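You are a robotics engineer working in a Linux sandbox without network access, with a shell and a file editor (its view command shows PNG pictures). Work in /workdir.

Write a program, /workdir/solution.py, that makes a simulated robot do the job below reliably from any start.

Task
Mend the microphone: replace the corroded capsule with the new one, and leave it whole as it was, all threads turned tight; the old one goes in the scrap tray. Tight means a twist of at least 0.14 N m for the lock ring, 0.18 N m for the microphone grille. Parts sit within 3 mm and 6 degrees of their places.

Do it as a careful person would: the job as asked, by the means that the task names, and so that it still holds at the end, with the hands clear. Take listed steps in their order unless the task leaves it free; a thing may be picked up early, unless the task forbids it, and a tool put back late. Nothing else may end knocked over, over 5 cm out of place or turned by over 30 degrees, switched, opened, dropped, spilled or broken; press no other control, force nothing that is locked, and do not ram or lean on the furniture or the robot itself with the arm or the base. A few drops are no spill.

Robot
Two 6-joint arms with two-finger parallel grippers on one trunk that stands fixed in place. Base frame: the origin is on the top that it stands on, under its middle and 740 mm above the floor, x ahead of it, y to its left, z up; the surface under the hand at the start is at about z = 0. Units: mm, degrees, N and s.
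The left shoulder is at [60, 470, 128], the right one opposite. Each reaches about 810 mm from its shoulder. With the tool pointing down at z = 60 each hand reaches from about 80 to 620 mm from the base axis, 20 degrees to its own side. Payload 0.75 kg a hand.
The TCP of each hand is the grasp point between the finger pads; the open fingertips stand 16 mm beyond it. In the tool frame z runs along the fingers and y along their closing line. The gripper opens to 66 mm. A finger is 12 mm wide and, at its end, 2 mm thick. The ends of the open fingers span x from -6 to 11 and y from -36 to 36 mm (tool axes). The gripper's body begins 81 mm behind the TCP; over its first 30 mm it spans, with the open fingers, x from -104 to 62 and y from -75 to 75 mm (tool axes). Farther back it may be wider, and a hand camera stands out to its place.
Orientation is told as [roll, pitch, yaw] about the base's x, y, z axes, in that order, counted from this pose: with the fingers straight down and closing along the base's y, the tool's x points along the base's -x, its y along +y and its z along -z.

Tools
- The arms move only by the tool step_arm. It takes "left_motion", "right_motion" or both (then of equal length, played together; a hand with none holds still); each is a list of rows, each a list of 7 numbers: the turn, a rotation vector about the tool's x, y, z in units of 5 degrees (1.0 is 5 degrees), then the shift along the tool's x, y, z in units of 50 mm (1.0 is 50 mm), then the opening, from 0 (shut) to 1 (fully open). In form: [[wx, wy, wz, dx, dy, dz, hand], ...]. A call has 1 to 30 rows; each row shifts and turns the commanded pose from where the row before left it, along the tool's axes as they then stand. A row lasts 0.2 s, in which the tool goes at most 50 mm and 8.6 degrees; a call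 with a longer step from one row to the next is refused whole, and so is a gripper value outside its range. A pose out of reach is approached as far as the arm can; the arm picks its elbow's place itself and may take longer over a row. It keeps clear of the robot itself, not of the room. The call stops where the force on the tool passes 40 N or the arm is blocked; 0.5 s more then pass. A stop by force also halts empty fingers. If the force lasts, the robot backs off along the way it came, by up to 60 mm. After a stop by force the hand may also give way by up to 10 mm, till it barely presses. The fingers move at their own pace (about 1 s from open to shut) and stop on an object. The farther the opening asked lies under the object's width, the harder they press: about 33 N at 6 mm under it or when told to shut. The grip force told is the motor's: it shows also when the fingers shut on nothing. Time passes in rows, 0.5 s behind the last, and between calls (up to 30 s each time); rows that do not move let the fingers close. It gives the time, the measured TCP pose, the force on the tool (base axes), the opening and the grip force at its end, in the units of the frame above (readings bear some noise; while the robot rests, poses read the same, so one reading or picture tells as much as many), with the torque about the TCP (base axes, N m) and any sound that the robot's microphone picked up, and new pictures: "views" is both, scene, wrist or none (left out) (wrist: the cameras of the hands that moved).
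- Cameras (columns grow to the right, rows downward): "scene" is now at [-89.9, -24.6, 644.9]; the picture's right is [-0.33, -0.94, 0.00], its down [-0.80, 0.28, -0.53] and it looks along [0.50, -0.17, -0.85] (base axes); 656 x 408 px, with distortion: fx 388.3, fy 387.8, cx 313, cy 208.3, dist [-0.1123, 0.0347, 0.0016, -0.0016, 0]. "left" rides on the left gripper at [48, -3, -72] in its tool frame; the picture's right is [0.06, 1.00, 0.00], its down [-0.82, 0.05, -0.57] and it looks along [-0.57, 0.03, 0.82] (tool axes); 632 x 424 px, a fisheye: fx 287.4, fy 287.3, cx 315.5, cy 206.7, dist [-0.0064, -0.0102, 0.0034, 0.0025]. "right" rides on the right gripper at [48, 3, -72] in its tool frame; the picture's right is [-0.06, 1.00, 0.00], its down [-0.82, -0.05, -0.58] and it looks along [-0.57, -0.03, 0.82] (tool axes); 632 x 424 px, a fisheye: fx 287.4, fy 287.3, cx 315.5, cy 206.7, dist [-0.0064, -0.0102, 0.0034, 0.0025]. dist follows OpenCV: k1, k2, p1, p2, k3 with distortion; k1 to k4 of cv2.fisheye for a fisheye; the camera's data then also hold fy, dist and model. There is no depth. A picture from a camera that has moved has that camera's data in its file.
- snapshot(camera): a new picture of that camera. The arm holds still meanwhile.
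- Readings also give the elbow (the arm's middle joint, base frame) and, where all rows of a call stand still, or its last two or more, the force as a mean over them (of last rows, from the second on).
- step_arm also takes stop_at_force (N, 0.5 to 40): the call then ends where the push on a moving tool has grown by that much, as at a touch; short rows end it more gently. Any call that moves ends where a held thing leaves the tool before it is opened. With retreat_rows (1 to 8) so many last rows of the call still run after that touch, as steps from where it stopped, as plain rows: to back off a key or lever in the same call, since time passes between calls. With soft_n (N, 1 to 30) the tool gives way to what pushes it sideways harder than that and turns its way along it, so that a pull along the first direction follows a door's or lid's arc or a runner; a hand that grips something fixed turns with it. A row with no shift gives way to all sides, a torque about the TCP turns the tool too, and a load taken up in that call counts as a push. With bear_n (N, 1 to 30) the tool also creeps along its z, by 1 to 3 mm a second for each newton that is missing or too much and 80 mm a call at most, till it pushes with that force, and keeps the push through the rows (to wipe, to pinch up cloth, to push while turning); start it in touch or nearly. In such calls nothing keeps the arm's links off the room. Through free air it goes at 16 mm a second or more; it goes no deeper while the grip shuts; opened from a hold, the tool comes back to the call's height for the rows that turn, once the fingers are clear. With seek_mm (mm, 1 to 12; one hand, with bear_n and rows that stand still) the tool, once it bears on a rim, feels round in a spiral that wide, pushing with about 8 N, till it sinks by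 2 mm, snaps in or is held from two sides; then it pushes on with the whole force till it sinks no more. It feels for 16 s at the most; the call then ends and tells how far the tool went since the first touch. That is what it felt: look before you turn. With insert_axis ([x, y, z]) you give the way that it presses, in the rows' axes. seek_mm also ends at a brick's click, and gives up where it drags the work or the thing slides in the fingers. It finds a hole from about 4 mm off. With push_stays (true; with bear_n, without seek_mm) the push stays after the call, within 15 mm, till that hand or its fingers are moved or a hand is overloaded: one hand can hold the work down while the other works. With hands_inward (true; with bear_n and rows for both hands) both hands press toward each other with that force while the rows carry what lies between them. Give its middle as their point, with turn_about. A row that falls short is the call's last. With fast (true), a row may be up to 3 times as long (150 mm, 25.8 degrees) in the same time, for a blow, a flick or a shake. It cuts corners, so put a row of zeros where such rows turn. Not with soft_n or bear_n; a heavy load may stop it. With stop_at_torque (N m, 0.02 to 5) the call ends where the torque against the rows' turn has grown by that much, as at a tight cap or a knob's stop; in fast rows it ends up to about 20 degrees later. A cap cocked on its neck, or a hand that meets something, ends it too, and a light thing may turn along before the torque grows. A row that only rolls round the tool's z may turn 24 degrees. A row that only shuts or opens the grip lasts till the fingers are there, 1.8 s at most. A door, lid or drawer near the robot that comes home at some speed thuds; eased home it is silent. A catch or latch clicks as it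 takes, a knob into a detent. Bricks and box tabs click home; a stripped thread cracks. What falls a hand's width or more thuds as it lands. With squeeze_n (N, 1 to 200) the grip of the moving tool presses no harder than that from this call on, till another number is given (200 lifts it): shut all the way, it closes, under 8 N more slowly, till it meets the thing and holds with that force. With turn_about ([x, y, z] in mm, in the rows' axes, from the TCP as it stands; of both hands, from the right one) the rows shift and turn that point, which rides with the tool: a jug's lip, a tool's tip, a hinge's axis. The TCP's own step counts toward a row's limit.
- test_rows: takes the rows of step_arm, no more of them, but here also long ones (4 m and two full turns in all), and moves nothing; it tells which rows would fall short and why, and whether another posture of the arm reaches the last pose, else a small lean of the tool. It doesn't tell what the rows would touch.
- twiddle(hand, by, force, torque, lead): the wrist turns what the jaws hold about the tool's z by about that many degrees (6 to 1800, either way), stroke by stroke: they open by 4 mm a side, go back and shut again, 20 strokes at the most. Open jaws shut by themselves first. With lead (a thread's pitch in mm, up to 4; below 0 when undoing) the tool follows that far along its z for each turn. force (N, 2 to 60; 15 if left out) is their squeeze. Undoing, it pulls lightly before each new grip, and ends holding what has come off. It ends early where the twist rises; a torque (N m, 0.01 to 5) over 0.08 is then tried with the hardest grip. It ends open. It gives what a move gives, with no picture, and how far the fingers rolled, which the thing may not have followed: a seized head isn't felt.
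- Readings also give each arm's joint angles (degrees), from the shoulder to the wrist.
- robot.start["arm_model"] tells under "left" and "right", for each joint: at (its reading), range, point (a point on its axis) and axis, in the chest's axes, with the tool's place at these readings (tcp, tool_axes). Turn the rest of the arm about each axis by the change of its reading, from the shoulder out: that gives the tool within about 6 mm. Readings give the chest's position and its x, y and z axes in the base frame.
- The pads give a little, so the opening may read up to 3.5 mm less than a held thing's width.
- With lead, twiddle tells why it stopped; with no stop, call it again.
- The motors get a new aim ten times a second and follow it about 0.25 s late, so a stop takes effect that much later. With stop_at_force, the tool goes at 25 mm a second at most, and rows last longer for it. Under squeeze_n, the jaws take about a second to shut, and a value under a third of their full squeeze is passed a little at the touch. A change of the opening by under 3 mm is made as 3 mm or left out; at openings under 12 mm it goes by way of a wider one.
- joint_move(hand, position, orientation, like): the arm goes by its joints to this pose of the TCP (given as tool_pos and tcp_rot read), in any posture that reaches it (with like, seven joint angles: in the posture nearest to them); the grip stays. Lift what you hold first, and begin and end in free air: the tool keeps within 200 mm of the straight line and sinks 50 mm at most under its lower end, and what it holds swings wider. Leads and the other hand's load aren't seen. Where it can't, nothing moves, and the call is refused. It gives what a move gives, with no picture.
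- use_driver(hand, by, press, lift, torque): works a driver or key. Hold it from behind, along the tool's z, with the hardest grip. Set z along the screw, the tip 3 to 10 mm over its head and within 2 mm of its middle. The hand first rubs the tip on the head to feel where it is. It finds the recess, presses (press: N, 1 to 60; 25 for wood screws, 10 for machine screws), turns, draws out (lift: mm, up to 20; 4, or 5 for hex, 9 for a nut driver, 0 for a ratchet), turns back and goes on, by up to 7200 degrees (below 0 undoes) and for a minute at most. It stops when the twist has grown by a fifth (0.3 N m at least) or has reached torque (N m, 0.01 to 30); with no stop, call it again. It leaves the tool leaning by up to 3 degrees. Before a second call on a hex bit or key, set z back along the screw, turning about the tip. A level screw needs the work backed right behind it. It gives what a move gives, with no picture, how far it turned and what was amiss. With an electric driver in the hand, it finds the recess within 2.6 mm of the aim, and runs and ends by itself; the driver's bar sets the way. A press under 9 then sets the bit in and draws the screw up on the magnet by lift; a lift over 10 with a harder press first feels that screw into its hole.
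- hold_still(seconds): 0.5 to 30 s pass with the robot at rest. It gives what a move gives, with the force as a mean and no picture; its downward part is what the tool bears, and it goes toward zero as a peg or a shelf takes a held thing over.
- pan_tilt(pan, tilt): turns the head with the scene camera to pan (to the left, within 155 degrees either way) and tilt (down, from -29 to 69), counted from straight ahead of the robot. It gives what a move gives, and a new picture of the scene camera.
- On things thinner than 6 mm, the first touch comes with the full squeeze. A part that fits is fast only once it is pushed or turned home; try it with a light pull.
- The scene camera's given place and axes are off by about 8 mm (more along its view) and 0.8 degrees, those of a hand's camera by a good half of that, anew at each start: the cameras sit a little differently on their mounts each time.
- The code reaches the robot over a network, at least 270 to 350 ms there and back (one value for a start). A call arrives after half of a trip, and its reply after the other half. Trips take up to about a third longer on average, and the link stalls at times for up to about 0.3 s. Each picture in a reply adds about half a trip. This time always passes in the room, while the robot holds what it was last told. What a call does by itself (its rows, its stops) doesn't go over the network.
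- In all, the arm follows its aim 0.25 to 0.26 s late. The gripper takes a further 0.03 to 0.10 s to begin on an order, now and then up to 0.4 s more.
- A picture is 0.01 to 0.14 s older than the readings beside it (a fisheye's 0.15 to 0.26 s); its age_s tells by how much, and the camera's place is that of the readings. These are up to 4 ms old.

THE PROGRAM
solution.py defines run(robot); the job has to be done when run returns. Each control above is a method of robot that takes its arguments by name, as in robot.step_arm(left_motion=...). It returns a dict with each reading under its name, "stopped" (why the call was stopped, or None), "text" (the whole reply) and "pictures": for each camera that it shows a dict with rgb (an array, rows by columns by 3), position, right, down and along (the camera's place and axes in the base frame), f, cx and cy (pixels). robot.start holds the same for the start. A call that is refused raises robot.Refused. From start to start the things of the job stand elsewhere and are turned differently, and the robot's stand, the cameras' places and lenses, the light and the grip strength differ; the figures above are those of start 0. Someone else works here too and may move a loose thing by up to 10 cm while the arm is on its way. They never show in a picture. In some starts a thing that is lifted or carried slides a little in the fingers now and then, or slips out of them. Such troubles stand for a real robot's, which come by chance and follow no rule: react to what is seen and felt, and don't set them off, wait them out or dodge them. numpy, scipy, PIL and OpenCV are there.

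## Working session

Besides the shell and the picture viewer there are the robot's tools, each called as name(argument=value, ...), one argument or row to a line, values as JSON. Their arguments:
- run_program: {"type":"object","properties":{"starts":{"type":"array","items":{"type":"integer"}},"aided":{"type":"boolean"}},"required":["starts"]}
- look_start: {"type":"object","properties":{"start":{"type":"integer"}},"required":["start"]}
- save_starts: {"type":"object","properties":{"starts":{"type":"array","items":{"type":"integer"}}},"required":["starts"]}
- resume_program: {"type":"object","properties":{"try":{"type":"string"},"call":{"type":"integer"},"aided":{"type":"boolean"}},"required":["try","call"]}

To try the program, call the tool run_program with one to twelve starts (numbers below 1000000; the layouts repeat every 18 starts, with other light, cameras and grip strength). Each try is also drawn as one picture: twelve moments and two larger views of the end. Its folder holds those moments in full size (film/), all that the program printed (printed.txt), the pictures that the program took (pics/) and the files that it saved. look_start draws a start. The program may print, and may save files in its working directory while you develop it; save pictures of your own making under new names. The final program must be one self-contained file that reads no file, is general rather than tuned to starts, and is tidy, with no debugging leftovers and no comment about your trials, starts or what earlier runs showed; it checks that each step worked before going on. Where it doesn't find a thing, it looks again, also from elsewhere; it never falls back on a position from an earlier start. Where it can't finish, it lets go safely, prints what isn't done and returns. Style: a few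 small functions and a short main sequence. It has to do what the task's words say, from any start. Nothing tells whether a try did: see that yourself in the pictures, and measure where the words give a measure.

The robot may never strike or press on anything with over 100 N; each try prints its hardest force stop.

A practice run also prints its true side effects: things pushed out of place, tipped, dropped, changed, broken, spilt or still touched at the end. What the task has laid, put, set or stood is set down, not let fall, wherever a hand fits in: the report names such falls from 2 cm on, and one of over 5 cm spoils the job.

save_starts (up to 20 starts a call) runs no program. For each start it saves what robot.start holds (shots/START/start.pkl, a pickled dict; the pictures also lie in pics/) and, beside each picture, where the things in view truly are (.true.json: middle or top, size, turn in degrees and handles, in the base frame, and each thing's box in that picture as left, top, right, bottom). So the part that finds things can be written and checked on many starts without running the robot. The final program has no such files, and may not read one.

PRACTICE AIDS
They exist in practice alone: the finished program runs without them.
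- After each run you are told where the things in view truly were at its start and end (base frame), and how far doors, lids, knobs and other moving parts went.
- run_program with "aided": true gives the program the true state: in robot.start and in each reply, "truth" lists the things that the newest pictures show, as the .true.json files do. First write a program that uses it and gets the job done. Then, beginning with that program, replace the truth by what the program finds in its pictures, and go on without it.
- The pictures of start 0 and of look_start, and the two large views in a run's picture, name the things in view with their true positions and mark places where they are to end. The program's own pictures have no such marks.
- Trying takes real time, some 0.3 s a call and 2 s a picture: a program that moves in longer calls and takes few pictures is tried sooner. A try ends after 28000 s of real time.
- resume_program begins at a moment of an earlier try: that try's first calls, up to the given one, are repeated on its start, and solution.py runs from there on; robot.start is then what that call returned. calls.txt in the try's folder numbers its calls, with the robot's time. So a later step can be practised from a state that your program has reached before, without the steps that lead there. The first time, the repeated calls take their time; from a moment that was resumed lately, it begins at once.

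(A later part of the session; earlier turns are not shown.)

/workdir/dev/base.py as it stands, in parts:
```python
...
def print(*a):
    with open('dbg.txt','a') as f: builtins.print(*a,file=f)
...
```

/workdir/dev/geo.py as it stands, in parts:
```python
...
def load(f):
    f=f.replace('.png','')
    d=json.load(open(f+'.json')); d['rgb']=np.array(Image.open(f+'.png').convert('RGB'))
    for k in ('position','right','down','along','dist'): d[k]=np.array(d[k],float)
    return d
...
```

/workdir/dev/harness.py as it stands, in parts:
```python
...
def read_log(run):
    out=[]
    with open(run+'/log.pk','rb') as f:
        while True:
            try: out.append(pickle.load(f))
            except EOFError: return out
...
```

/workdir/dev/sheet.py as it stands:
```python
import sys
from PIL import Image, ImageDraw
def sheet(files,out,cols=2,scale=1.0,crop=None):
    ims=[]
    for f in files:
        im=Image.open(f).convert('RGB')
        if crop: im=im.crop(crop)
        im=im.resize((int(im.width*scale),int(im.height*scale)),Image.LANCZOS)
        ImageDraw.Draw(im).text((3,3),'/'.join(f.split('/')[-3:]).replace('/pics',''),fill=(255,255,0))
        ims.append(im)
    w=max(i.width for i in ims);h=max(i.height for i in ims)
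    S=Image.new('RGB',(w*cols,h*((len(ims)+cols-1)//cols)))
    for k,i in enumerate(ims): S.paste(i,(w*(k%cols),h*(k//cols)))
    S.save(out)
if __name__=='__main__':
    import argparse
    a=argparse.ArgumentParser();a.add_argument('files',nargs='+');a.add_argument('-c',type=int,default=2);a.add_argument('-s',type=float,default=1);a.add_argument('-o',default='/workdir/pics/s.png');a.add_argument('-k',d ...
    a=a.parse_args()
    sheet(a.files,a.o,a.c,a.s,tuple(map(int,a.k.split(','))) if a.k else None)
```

```bash
cd /workdir; cat dev/t13.py dev/t11.py dev/t8.py dev/t6.py; cat dev/x15.py; ls runs; ls runs/014_start2/pics | head -100; ls shots/0 shots/0/pics
```

```text
from t11 import *
TINTS = {"wood": (0, 0), "mat": (-0.41, -0.17), "grey": (-0.19, -0.33), "brass": (0.02, 0.7), "orange": (0.37, 0.26), "red": (0.62, -0.27)}
W=np.median([wood_tint(tints(v)) for v in views[:18:2]],0)
def mask(v,name):
    t=tints(v)-W; lab=np.argmin([((t[...,:2]-c)**2).sum(2) for c in TINTS.values()],0)
    if name is None: return None
    if name=='white': return (lab==2)&(t[...,2]>-.6)
    return (lab==list(TINTS).index(name))
def prof(names,tint,shape,start,zfree=False,fix=()):
    V=[byname[n] for n in names]; M=[mask(v,tint) for v in V]; shape=np.array(shape,float); foot=np.array(start,float)
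    foot=fit_round(list(zip(V,M)),shape,foot)[0]
    for it in range(4):
        E=[]
        for v,m in zip(V,M):
            pts,pix,nor=outline(v,shape,foot,np.eye(3)); off,found=edge_offsets(v,m,pix,nor,4 if it<2 else 2)
            k=np.interp(pts[:,2],shape[:,1],np.arange(len(shape))) if len(shape)>1 else np.zeros(len(pts))
            E.append((v,unit(pts[found]*[1,1,0]),k[found],(pix+nor*off[:,None])[found],nor[found]))
        s0=shape.copy()
        def res(x):
            s=s0+x[2:].reshape(-1,2); out=[]
            for v,d,k,seen,n in E:
                r,z=[np.interp(k,np.arange(len(s)),s[:,j]) for j in (0,1)]
                out.append(((v.pixels(foot+np.r_[x[:2],0]+d*r[:,None]+UP*z[:,None])-seen)*n).sum(1))
            return np.r_[np.concatenate(out),x[2:]*.3,[50*x[2+j] for j in fix]]
        f=least_squares(res,np.zeros(2+shape.size),loss='cauchy',f_scale=.5); shape=s0+f.x[2:].reshape(-1,2); foot=foot+np.r_[f.x[:2],0]
    print(tint,foot,shape.round(1).tolist(),np.median(abs(f.fun)).round(2),[len(e[1]) for e in E])
    return [paint(v,[(shape,foot,np.eye(3))],3)[:900,450:1450] for v in V[:2]]
ims=[]
ims+=prof(['282','275'],'white',[(9.7,36)],(224,168,11))
ims+=prof(['282','275'],'brass',[(13,11),(13,14),(11,35)],(224,168,11))
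ims+=prof(['260','262'],'orange',[(13,11),(13,14),(11,35)],(99.5,90,0))
ims+=prof(['125','116'],'orange',[(18,0),(18,24),(14,30)],(174.5,13.5,126))
ims+=prof(['144','146'],'orange',[(18,0),(18,24),(14,30)],(110,290,0))
ims+=prof(['104','107'],'grey',[(24,0),(26,10),(26,45),(24,54),(18,62),(9,67)],(70.5,170,0))
ims+=prof(['213','215'],'white',[(18.5,15)],(289.5,260,8.5))
im=np.vstack([np.hstack([cv2.resize(i,None,fx=.4,fy=.4,interpolation=cv2.INTER_AREA) for i in (ims+ims[:2])[k:k+4]]) for k in (0,4,8,12)])
Image.fromarray(im).save('/workdir/pics/s.png')
from t8 import *
def stat(v,name,P,wood):
    t=tints(v)-wood; P=np.atleast_2d(P).astype(float); s=v.sample(t,P[None])[0]
    print(f'{name:12s}',np.percentile(s[:,0],[5,50,95]).round(2),np.percentile(s[:,1],[5,50,95]).round(2),np.percentile(s[:,2],[5,50,95]).round(2))
def px(v,name,box,wood):
    t=(tints(v)-wood)[box[1]:box[3],box[0]:box[2]].reshape(-1,3)
    print(f'{name:12s}',*[np.percentile(t[:,k],[5,50,95]).round(2) for k in range(3)])
log,arms,views=setup2('014_start2')
byname={}
k=0
for name,kk,r in log[1:]:
    for a in arms:
        if a.side in r['pictures']: byname[r['pictures'][a.side]['file'].split('/')[-1][:3]]=views[k]; k+=1
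if __name__=='__main__':
  print([ (n,wood_tint(tints(v)).round(2).tolist()) for n,v in list(byname.items())[18::5] if v.arm.side=='left'])
  W=np.median([wood_tint(tints(v)) for v in views[:18:2]],0); print(W)
  B=byname
  px(B['282'],'brass',(300,160,330,178),W); px(B['282'],'white',(310,200,324,214),W); px(B['282'],'mat',(350,50,420,120),W); px(B['282'],'matshadow',(290,80,330,115),W); px(B['282'],'holder',(300,132,325,138),W)
  px(B['260'],'brown',(300,162,325,170),W); px(B['260'],'oldtop',(300,190,316,204),W); px(B['260'],'woodshadow',(260,20,340,60),W); px(B['260'],'wood',(190,60,240,140),W); px(B['260'],'finger',(175,200,215,260),W)
  px(B['266'],'foot',(270,40,340,75),W); px(B['266'],'tray',(280,230,340,280),W)
  px(B['146'],'foam',(295,105,328,140),W); px(B['125'],'foam',(275,135,335,235),W); px(B['107'],'grille',(280,100,340,170),W); px(B['215'],'ringtop',(300,98,322,106),W); px(B['213'],'ringtop',(290,146,330,160),W); px(B['213'],'ringside',(290,128,330,138),W)
from t6 import *
def setup2(run):
    log,arms,views=setup(run)
    key='/workdir/dev/cache_%s.pk'%abs(int(fat(log[0][2])['pictures']['left']['rgb'].sum()))
    if not os.path.exists(key):
        calibrate(arms,views[:18]); pickle.dump([(a.offsets,a.mount) for a in arms],open(key,'wb'))
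    for a,(o,m) in zip(arms,pickle.load(open(key,'rb'))): a.offsets,a.mount=o,m
    for v in views: v.arm.place_camera(v)
    return log,arms,views
def paint(v,items,scale=2):
    im=cv2.resize(v.rgb,None,fx=scale,fy=scale,interpolation=cv2.INTER_CUBIC)
    for shape,foot,axes in items:
        for u in outline(v,shape,foot,axes)[1][::2]: cv2.circle(im,tuple(np.round(((u+.5)*scale-.5)*16).astype(int)),12,(0,255,0),-1,cv2.LINE_AA,4)
    return im
if __name__=='__main__':
  for run in sys.argv[1:]:
    log,arms,views=setup2(run); m=np.array(true_of(log[0][2]['truth'],'desk')['centre'])*[1,1,0]; print(run,m)
    for i,v in enumerate(views[:22]):
        f,a,q=fit_round([(v,grey_mask(v))],FOOT,m); f3,a,q3=fit_round([(v,grey_mask(v))],FOOT,f,free=(0,1,2))
        if q>.4: print('  ',i,v.arm.side,(f-m)[:2],round(q,2),f3-m,round(q3,2))
import sys,time,os; os.chdir('/tmp')
sys.path.insert(0,'/workdir/dev')
from core import *; from harness import *
def setup(run,n=18):
    log=read_log('/workdir/runs/'+run)
    class Rb: start=fat(log[0][2])
    link=Link(Rb); arms=[Arm(link,s) for s in ('left','right')]; views=[]
    for name,k,r in log[1:]:
        if 'left_tool_pos' in r: link.reading=r
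        for a in arms:
            if a.side in r['pictures']: views.append(a.view(fat(r)))
    return log,arms,views
if __name__=='__main__':
  for run in sys.argv[1:]:
    log,arms,views=setup(run); t=time.time()
    x,med,n,c=calibrate(arms,views[:18]); print(run,med,n,c,time.time()-t); print(x.reshape(2,12))
    pickle.dump([(a.offsets,a.mount) for a in arms],open('/workdir/runs/'+run+'/cal.pk','wb'))
import sys; sys.path.insert(0,'/workdir/dev')
from ex import *
def run(robot):
    dev,link,(L,R),views=begin(robot,'014_start2',260)
    m=np.array(true_of(dev.start['truth'],'desk')['centre'])*[1,1,0]
    A=L
    m=foot_of(views[0],m)
    A.settle(at(m,205),A.down(m,0),2); m=foot_of(A.look(),m)
    glide(A,at(m,134),A.down(m,0))
    m=strokes(dev,A,m,134,4,66,names=('grille',)); lift(A,m,205)
    put(A,(70,170),35)
    A.settle(at(m,200),A.down(m,0),1); m=foot_of(A.look(),m)
    glide(A,at(m,150),A.down(m,0)); A.look(); A.grip(0,squeeze_n=3); show(A,'foam'); A.look()
    lift(A,m,190); A.look(); things(dev)
    put(A,(110,290),25)
    A.settle(at(m,190),A.down(m,0),1); m=foot_of(A.look(),m); A.grip(52)
    glide(A,at(m,130),A.down(m,0)); A.look()
    m=strokes(dev,A,m,130,3,52,names=('desk','ring','corr'))
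    dbg('-----')
    for i in range(4):
        A.grip(52); z=132.5+i*.5
        m=strokes(dev,A,m,z,1,52,angle=165,pitch=1,names=('desk','ring','corr'))
        A.move(at(m,z+8),A.down(m),pace=3,free=False); show(A,'pull'); A.look(); things(dev,'desk','ring','corr')
        if true_of(dev.truth,'ring')['centre'][2]-true_of(dev.truth,'desk')['centre'][2]>65: break
        A.move(at(m,z),A.down(m),pace=3,free=False)
    lift(A,m,172); A.look(); things(dev)
    put(A,(290,260),9+19,52)
    A.settle(at(m,190),A.down(m,0),1); m=foot_of(A.look(),m); A.grip(40)
    glide(A,at(m,146),A.down(m,0)); A.look(); A.grip(0,squeeze_n=20); show(A,'capsule'); A.look()
    for z in (148,151,154,158,162,170):
        A.move(at(m,z),A.down(m),pace=2,free=False); show(A,'pull'); A.look(); things(dev,'desk','corr')
    dbg('=====')
    lift(A,m,190); A.look()
    put(A,(100,90),37.5,45)
    A.settle(at(m,190),A.down(m,0),1); m=foot_of(A.look(),m)
    A.move(at(m,150),A.down(m,0)); A.look(); A.move(at(m,165)+A.down(m,0)[:,0]*-40,A.down(m,0)); A.look(); A.move(at(m,190),A.down(m,0))
    c=np.array([224,168.5,0])
    A.move(at(c,190),A.down(c,0)); A.move(at(c,90),A.down(c,0)); A.look(); glide(A,at(c,48),A.down(c,0)); A.look(); A.grip(0,squeeze_n=20); show(A,'new'); A.look()
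    lift(A,c,90); A.look(); things(dev,'new')
    A.move(at(c,190),A.down(c,0)); A.settle(at(m,185),A.down(m,0)); A.look()
    R.move(at(m,200)+[0,-170,0],pointing(90,50)); R.look()
    R.move(at(m,170)+[0,-110,0],pointing(90,50)); R.look(); things(dev)
    dbg('+++++')
    R.move(np.array([230,-330,260.]),pointing(70))
    m=foot_of(A.look(),m)
    glide(A,at(m,160),A.down(m),within=.5); show(A,'over')
    lower(dev,A,m,(154,149,145,143),('desk','new'))
    A.grip(40); A.look(); things(dev,'desk','new'); lift(A,m,190); m=foot_of(A.look(),m); things(dev,'desk','new')
    pick(A,(289,260),27,56,20)
    A.settle(at(m,180),A.down(m,0),1); A.roll(160-A.twist()); m=foot_of(A.look(),m); things(dev,'desk','new','ring')
    glide(A,at(m,166),A.down(m),within=.5); show(A,'over')
    lower(dev,A,m,(158,150,144,138,134,131),('desk','new','ring'))
    for i in range(5):
        r=A.roll(-320,-.9,step=10,stop_at_torque=.2); show(A,'turned'); m=foot_of(A.look(),m); things(dev,'desk','new','ring')
        if r['stopped']: break
        A.grip(52); A.roll(160-A.twist()); A.settle(at(m,131.5-.9*i),A.down(m),.6); A.grip(0,squeeze_n=25)
002_start0
003_start0
003_start11
003_start2
004_start2
005_start14
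005_start2
005_start4
005_start9
006_start2
007_start2
008_start2
008_start7
009_start2
010_start2
010_start7
011_start2
012_start2
013_start2
014_start2
015_start2
016_start2
017_start2
018_start2
019_start2
020_start2
247_left.json
247_left.png
250_left.json
250_left.png
254_left.json
254_left.png
260_left.json
260_left.png
262_left.json
262_left.png
266_left.json
266_left.png
268_left.json
268_left.png
270_left.json
270_left.png
275_left.json
275_left.png
282_left.json
282_left.png
284_left.json
284_left.png
290_left.json
290_left.png
298_left.json
298_left.png
300_right.json
300_right.png
302_right.json
302_right.png
shots/0:
pics
start.pkl

shots/0/pics:
000_left.json
000_left.png
000_left.true.json
000_right.json
000_right.png
000_right.true.json
000_scene.json
000_scene.png
000_scene.true.json
```

View /workdir/start0/pics/000_scene.png

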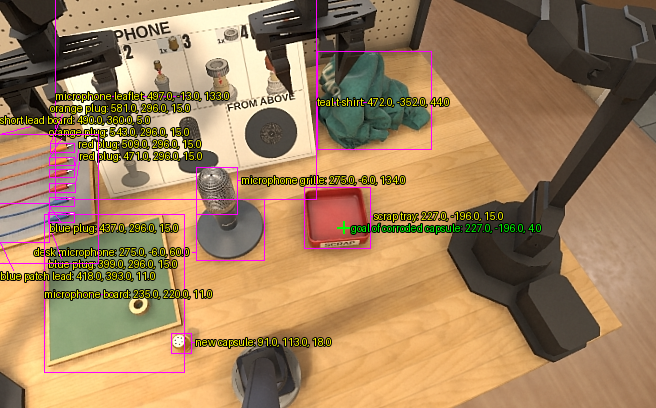

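```bash
cd /workdir; python3 - <<'E'
import json,pickle
for s in range(18):
    T={}
    for c in ('scene','left','right'):
        d=json.load(open(f'shots/{s}/pics/000_{c}.true.json'))
        if s==0 and c=='scene': print(type(d), d if isinstance(d,dict) else d[:2])
        L=d if isinstance(d,list) else d.get('things')
        for t in L: T[t['name']]=t
    f=lambda n:(T[n].get('centre'),T[n].get('yaw'),T[n].get('tilt')) if n in T else None
    print(s,f('desk microphone'),f('new capsule'),f('scrap tray'),f('microphone board'),[n for n in T if not any(k in n for k in('micro','capsule','tray','plug','lead'))])
E
python3 dev/sheet.py $(ls runs/005_start4/pics/*_left.png | head -10 | tail -9) -c 3 -s 0.75
```

```text
<class 'dict'> {'time_s': 0.0, 'things': [{'name': 'desk microphone', 'centre': [275.0, -6.0, 60.0], 'size': [124.0, 124.0, 120.0], 'yaw': -74.0, 'tilt': 0, 'foot_top_z': [0.0, 120.0], 'box': [196, 199, 264, 260]}, {'name': 'new capsule', 'centre': [91.0, 113.0, 18.0], 'size': [26.0, 26.0, 36.0], 'yaw': -179.0, 'tilt': 0, 'foot_top_z': [0.0, 36.0], 'box': [171, 333, 191, 353]}, {'name': 'microphone grille', 'centre': [275.0, -6.0, 134.0], 'size': [52.0, 52.0, 68.0], 'yaw': -74.0, 'tilt': 0, 'foot_top_z': [100.0, 168.0], 'box': [196, 167, 237, 214]}, {'name': 'scrap tray', 'top': [227.0, -196.0, 4.0], 'size': [104.0, 104.0], 'yaw': -104.0}, {'name': 'scrap tray', 'centre': [227.0, -196.0, 15.0], 'size': [110.0, 110.0, 30.0], 'yaw': -104.0, 'tilt': 0, 'foot_top_z': [0.0, 30.0], 'box': [304, 187, 370, 248]}, {'name': 'microphone leaflet', 'centre': [497.0, -13.0, 133.0], 'size': [420.0, 193.0, 265.0], 'yaw': -95.0, 'tilt': 0, 'foot_top_z': [0.0, 265.0], 'box': [55, -2, 316, 199]}, {'name': 'microphone board', 'centre': [235.0, 220.0, 11.0], 'size': [220.0, 220.0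, 22.0], 'yaw': -90.0, 'tilt': 0, 'foot_top_z': [0.0, 22.0], 'box': [44, 214, 184, 372]}, {'name': 'blue plug', 'centre': [399.0, 296.0, 15.0], 'size': [11.0, 11.0, 50.0], 'yaw': 49.0, 'tilt': 90, 'foot_top_z': [9.0, 20.0], 'box': [48, 212, 74, 222]}, {'name': 'blue plug', 'centre': [437.0, 296.0, 15.0], 'size': [11.0, 11.0, 50.0], 'yaw': 42.0, 'tilt': 90, 'foot_top_z': [9.0, 20.0], 'box': [49, 197, 74, 206]}, {'name': 'teal t-shirt', 'centre': [472.0, -352.0, 44.0], 'corners': [[556.0, -453.0, 2.0], [535.0, -277.0, 61.0], [382.0, -281.0, 3.0], [407.0, -500.0, 7.0]], 'top_z': 144.0, 'own_corners': [[378.0, -360.0, 4.0], [482.0, -334.0, 2.0], [391.0, -481.0, 12.0], [403.0, -293.0, 1.0]], 'lies_open': 0.12, 'neck': [582.0, -384.0, 4.0], 'box': [317, 51, 431, 149]}, {'name': 'red plug', 'centre': [471.0, 296.0, 15.0], 'size': [11.0, 11.0, 50.0], 'yaw': 42.0, 'tilt': 90, 'foot_top_z': [9.0, 20.0], 'box': [49, 183, 75, 192]}, {'name': 'red plug', 'centre': [509.0, 296.0, 15.0], 'size': [11.0, 11.0, 50.0], 'yaw': 76.0, 'tilt': 90, 'foot_top_z': [9.0, 20.0], 'box': [49, 169, 74, 177]}, {'name': 'orange plug', 'centre': [543.0, 296.0, 15.0], 'size': [11.0, 11.0, 50.0], 'yaw': 54.0, 'tilt': 90, 'foot_top_z': [9.0, 20.0], 'box': [49, 157, 74, 165]}, {'name': 'blue patch lead', 'centre': [418.0, 393.0, 11.0], 'corners': [[437.0, 319.0, 14.0], [434.0, 452.0, 11.0], [402.0, 453.0, 11.0], [399.0, 319.0, 14.0]], 'top_z': 14.0, 'box': [-23, 203, 49, 242]}, {'name': 'short lead board', 'centre': [490.0, 360.0, 5.0], 'size': [250.0, 240.0, 9.0], 'yaw': -90.0, 'tilt': 0, 'foot_top_z': [0.0, 9.0], 'box': [-37, 134, 98, 263]}, {'name': 'orange plug', 'centre': [581.0, 296.0, 15.0], 'size': [11.0, 11.0, 50.0], 'yaw': 153.0, 'tilt': 90, 'foot_top_z': [9.0, 20.0], 'box': [50, 143, 74, 152]}]}
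0 ([275.0, -6.0, 60.0], -74.0, 0) ([91.0, 113.0, 18.0], -179.0, 0) ([227.0, -196.0, 15.0], -104.0, 0) ([235.0, 220.0, 11.0], -90.0, 0) ['teal t-shirt']
1 ([215.0, 49.0, 60.0], -121.0, 0) ([139.0, 216.0, 18.0], 160.0, 0) ([245.0, -137.0, 15.0], -85.0, 0) ([285.0, 270.0, 11.0], -90.0, 0) ['teal t-shirt']
2 ([176.0, 15.0, 60.0], -108.0, 0) ([225.0, 170.0, 29.0], -90.0, 0) ([229.0, -184.0, 15.0], -71.0, 0) ([285.0, 220.0, 11.0], -90.0, 0) ['teal t-shirt']
3 ([151.0, 39.0, 60.0], -67.0, 0) ([90.0, 269.0, 13.0], 51.0, 96) ([178.0, -137.0, 15.0], -123.0, 0) ([235.0, 270.0, 11.0], -90.0, 0) []
4 ([218.0, -63.0, 60.0], -99.0, 0) ([123.0, 104.0, 12.0], -102.0, 96) ([223.0, -235.0, 15.0], -98.0, 0) None ['teal t-shirt']
5 ([171.0, -5.0, 60.0], -60.0, 0) ([135.0, 172.0, 18.0], -145.0, 0) ([278.0, -196.0, 15.0], -81.0, 0) ([285.0, 211.0, 11.0], -89.0, 0) ['teal t-shirt']
6 ([300.0, -15.0, 60.0], -76.0, 0) ([109.0, 209.0, 12.0], 49.0, 96) ([190.0, -184.0, 15.0], -91.0, 0) ([262.0, 203.0, 11.0], -97.0, 0) ['teal t-shirt']
7 ([174.0, 61.0, 60.0], -115.0, 0) ([155.0, 221.0, 18.0], 115.0, 0) (None, -78.0, None) ([285.0, 270.0, 11.0], -90.0, 0) ['teal t-shirt']
8 ([288.0, -8.0, 60.0], -115.0, 0) ([132.0, 38.0, 18.0], -101.0, 0) ([270.0, -186.0, 15.0], -76.0, 0) ([277.0, 235.0, 11.0], -83.0, 0) ['teal t-shirt']
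9 ([152.0, -82.0, 60.0], -86.0, 0) ([117.0, 33.0, 18.0], -14.0, 0) ([141.0, -234.0, 15.0], -97.0, 0) None ['teal t-shirt']
10 ([311.0, 53.0, 60.0], -55.0, 0) ([113.0, 211.0, 18.0], -158.0, 0) ([161.0, -126.0, 15.0], -86.0, 0) ([235.0, 270.0, 11.0], -90.0, 0) ['teal t-shirt']
11 ([209.0, 9.0, 60.0], -80.0, 0) ([195.0, 172.0, 29.0], -92.0, 0) ([242.0, -187.0, 15.0], -87.0, 0) ([257.0, 220.0, 11.0], -92.0, 0) ['teal t-shirt']
12 ([180.0, 2.0, 60.0], -73.0, 0) ([141.0, 154.0, 12.0], 63.0, 96) ([266.0, -177.0, 15.0], -75.0, 0) ([285.0, 220.0, 11.0], -90.0, 0) ['teal t-shirt']
13 ([183.0, -13.0, 60.0], -50.0, 0) ([77.0, 159.0, 18.0], -49.0, 0) ([182.0, -187.0, 15.0], -89.0, 0) ([232.0, 211.0, 11.0], -94.0, 0) ['teal t-shirt']
14 ([188.0, -26.0, 60.0], -63.0, 0) ([225.0, 170.0, 29.0], -90.0, 0) ([212.0, -186.0, 15.0], -94.0, 0) ([285.0, 220.0, 11.0], -90.0, 0) ['teal t-shirt']
15 ([197.0, -15.0, 60.0], -115.0, 0) ([159.0, 154.0, 18.0], 122.0, 0) ([278.0, -184.0, 15.0], -95.0, 0) ([285.0, 220.0, 11.0], -90.0, 0) ['teal t-shirt']
16 ([247.0, 35.0, 60.0], -56.0, 0) ([102.0, 155.0, 18.0], 80.0, 0) ([228.0, -154.0, 15.0], -88.0, 0) ([235.0, 270.0, 11.0], -90.0, 0) ['teal t-shirt']
17 ([198.0, -3.0, 60.0], -107.0, 0) ([176.0, 147.0, 27.0], 169.0, 0) ([223.0, -185.0, 15.0], -90.0, 0) ([280.0, 224.0, 11.0], -88.0, 0) ['teal t-shirt']
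```

View /workdir/pics/s.png

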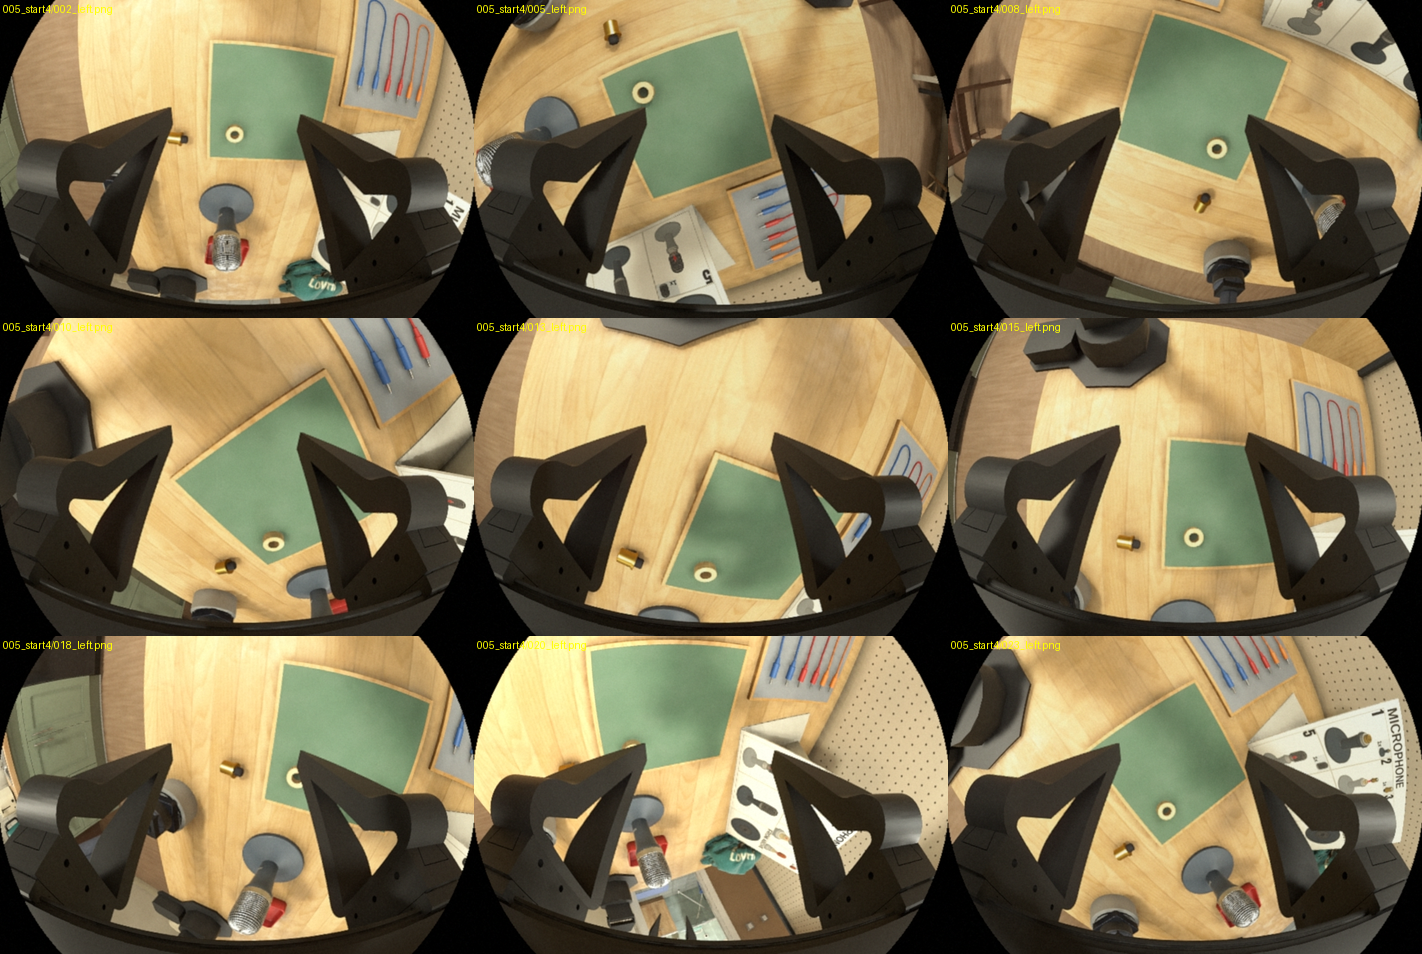

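```bash
cd /workdir; python3 - <<'E'
import sys; sys.path.insert(0,'dev')
from harness import *
from sheet import sheet
log=read_log('runs/014_start2')
fs=[(i,p['file'],r['left_tool_pos'][2],r['left_width']) for i,(n,k,r) in enumerate(log) for c,p in r['pictures'].items() if c=='left' and i>18]
print([(f.split('/')[-1][:3],round(z),round(w)) for i,f,z,w in fs])
by={f.split('/')[-1][:3]:f for i,f,z,w in fs}
import pickle; pickle.dump(by,open('/tmp/by.pk','wb'))
E
```

```text
[('028', 204, 66), ('038', 127, 66), ('048', 132, 50), ('052', 132, 66), ('059', 133, 50), ('063', 134, 66), ('070', 136, 50), ('074', 138, 66), ('087', 138, 50), ('099', 60, 50), ('104', 35, 66), ('107', 100, 66), ('116', 198, 66), ('125', 149, 66), ('128', 150, 34), ('133', 188, 34), ('138', 50, 34), ('144', 24, 66), ('146', 91, 66), ('150', 190, 66), ('159', 126, 51), ('162', 122, 51), ('169', 130, 35), ('172', 133, 52), ('178', 131, 35), ('181', 131, 52), ('186', 133, 35), ('189', 132, 52), ('197', 131, 38), ('199', 137, 38), ('203', 168, 38), ('208', 54, 38), ('213', 27, 52), ('215', 94, 52), ('221', 186, 52), ('230', 144, 40), ('233', 144, 21), ('235', 144, 21), ('237', 146, 21), ('239', 148, 21), ('241', 152, 21), ('243', 158, 21), ('245', 164, 21), ('250', 186, 21), ('254', 62, 20), ('260', 37, 45), ('262', 100, 45), ('266', 189, 45), ('268', 151, 45), ('270', 162, 45), ('275', 90, 45), ('282', 46, 45), ('284', 46, 21), ('290', 91, 21), ('298', 183, 21)]
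```

```bash
cd /workdir; python3 - <<'E'
import sys,pickle; sys.path.insert(0,'dev')
from sheet import sheet
by=pickle.load(open('/tmp/by.pk','rb'))
sheet([by[k] for k in '028 087 099 107 116 133 146 150 159 203 208 215 221 250 266 298'.split()],'pics/s.png',4,1.0,(140,0,500,330))
E
```

```text
(no output)
```

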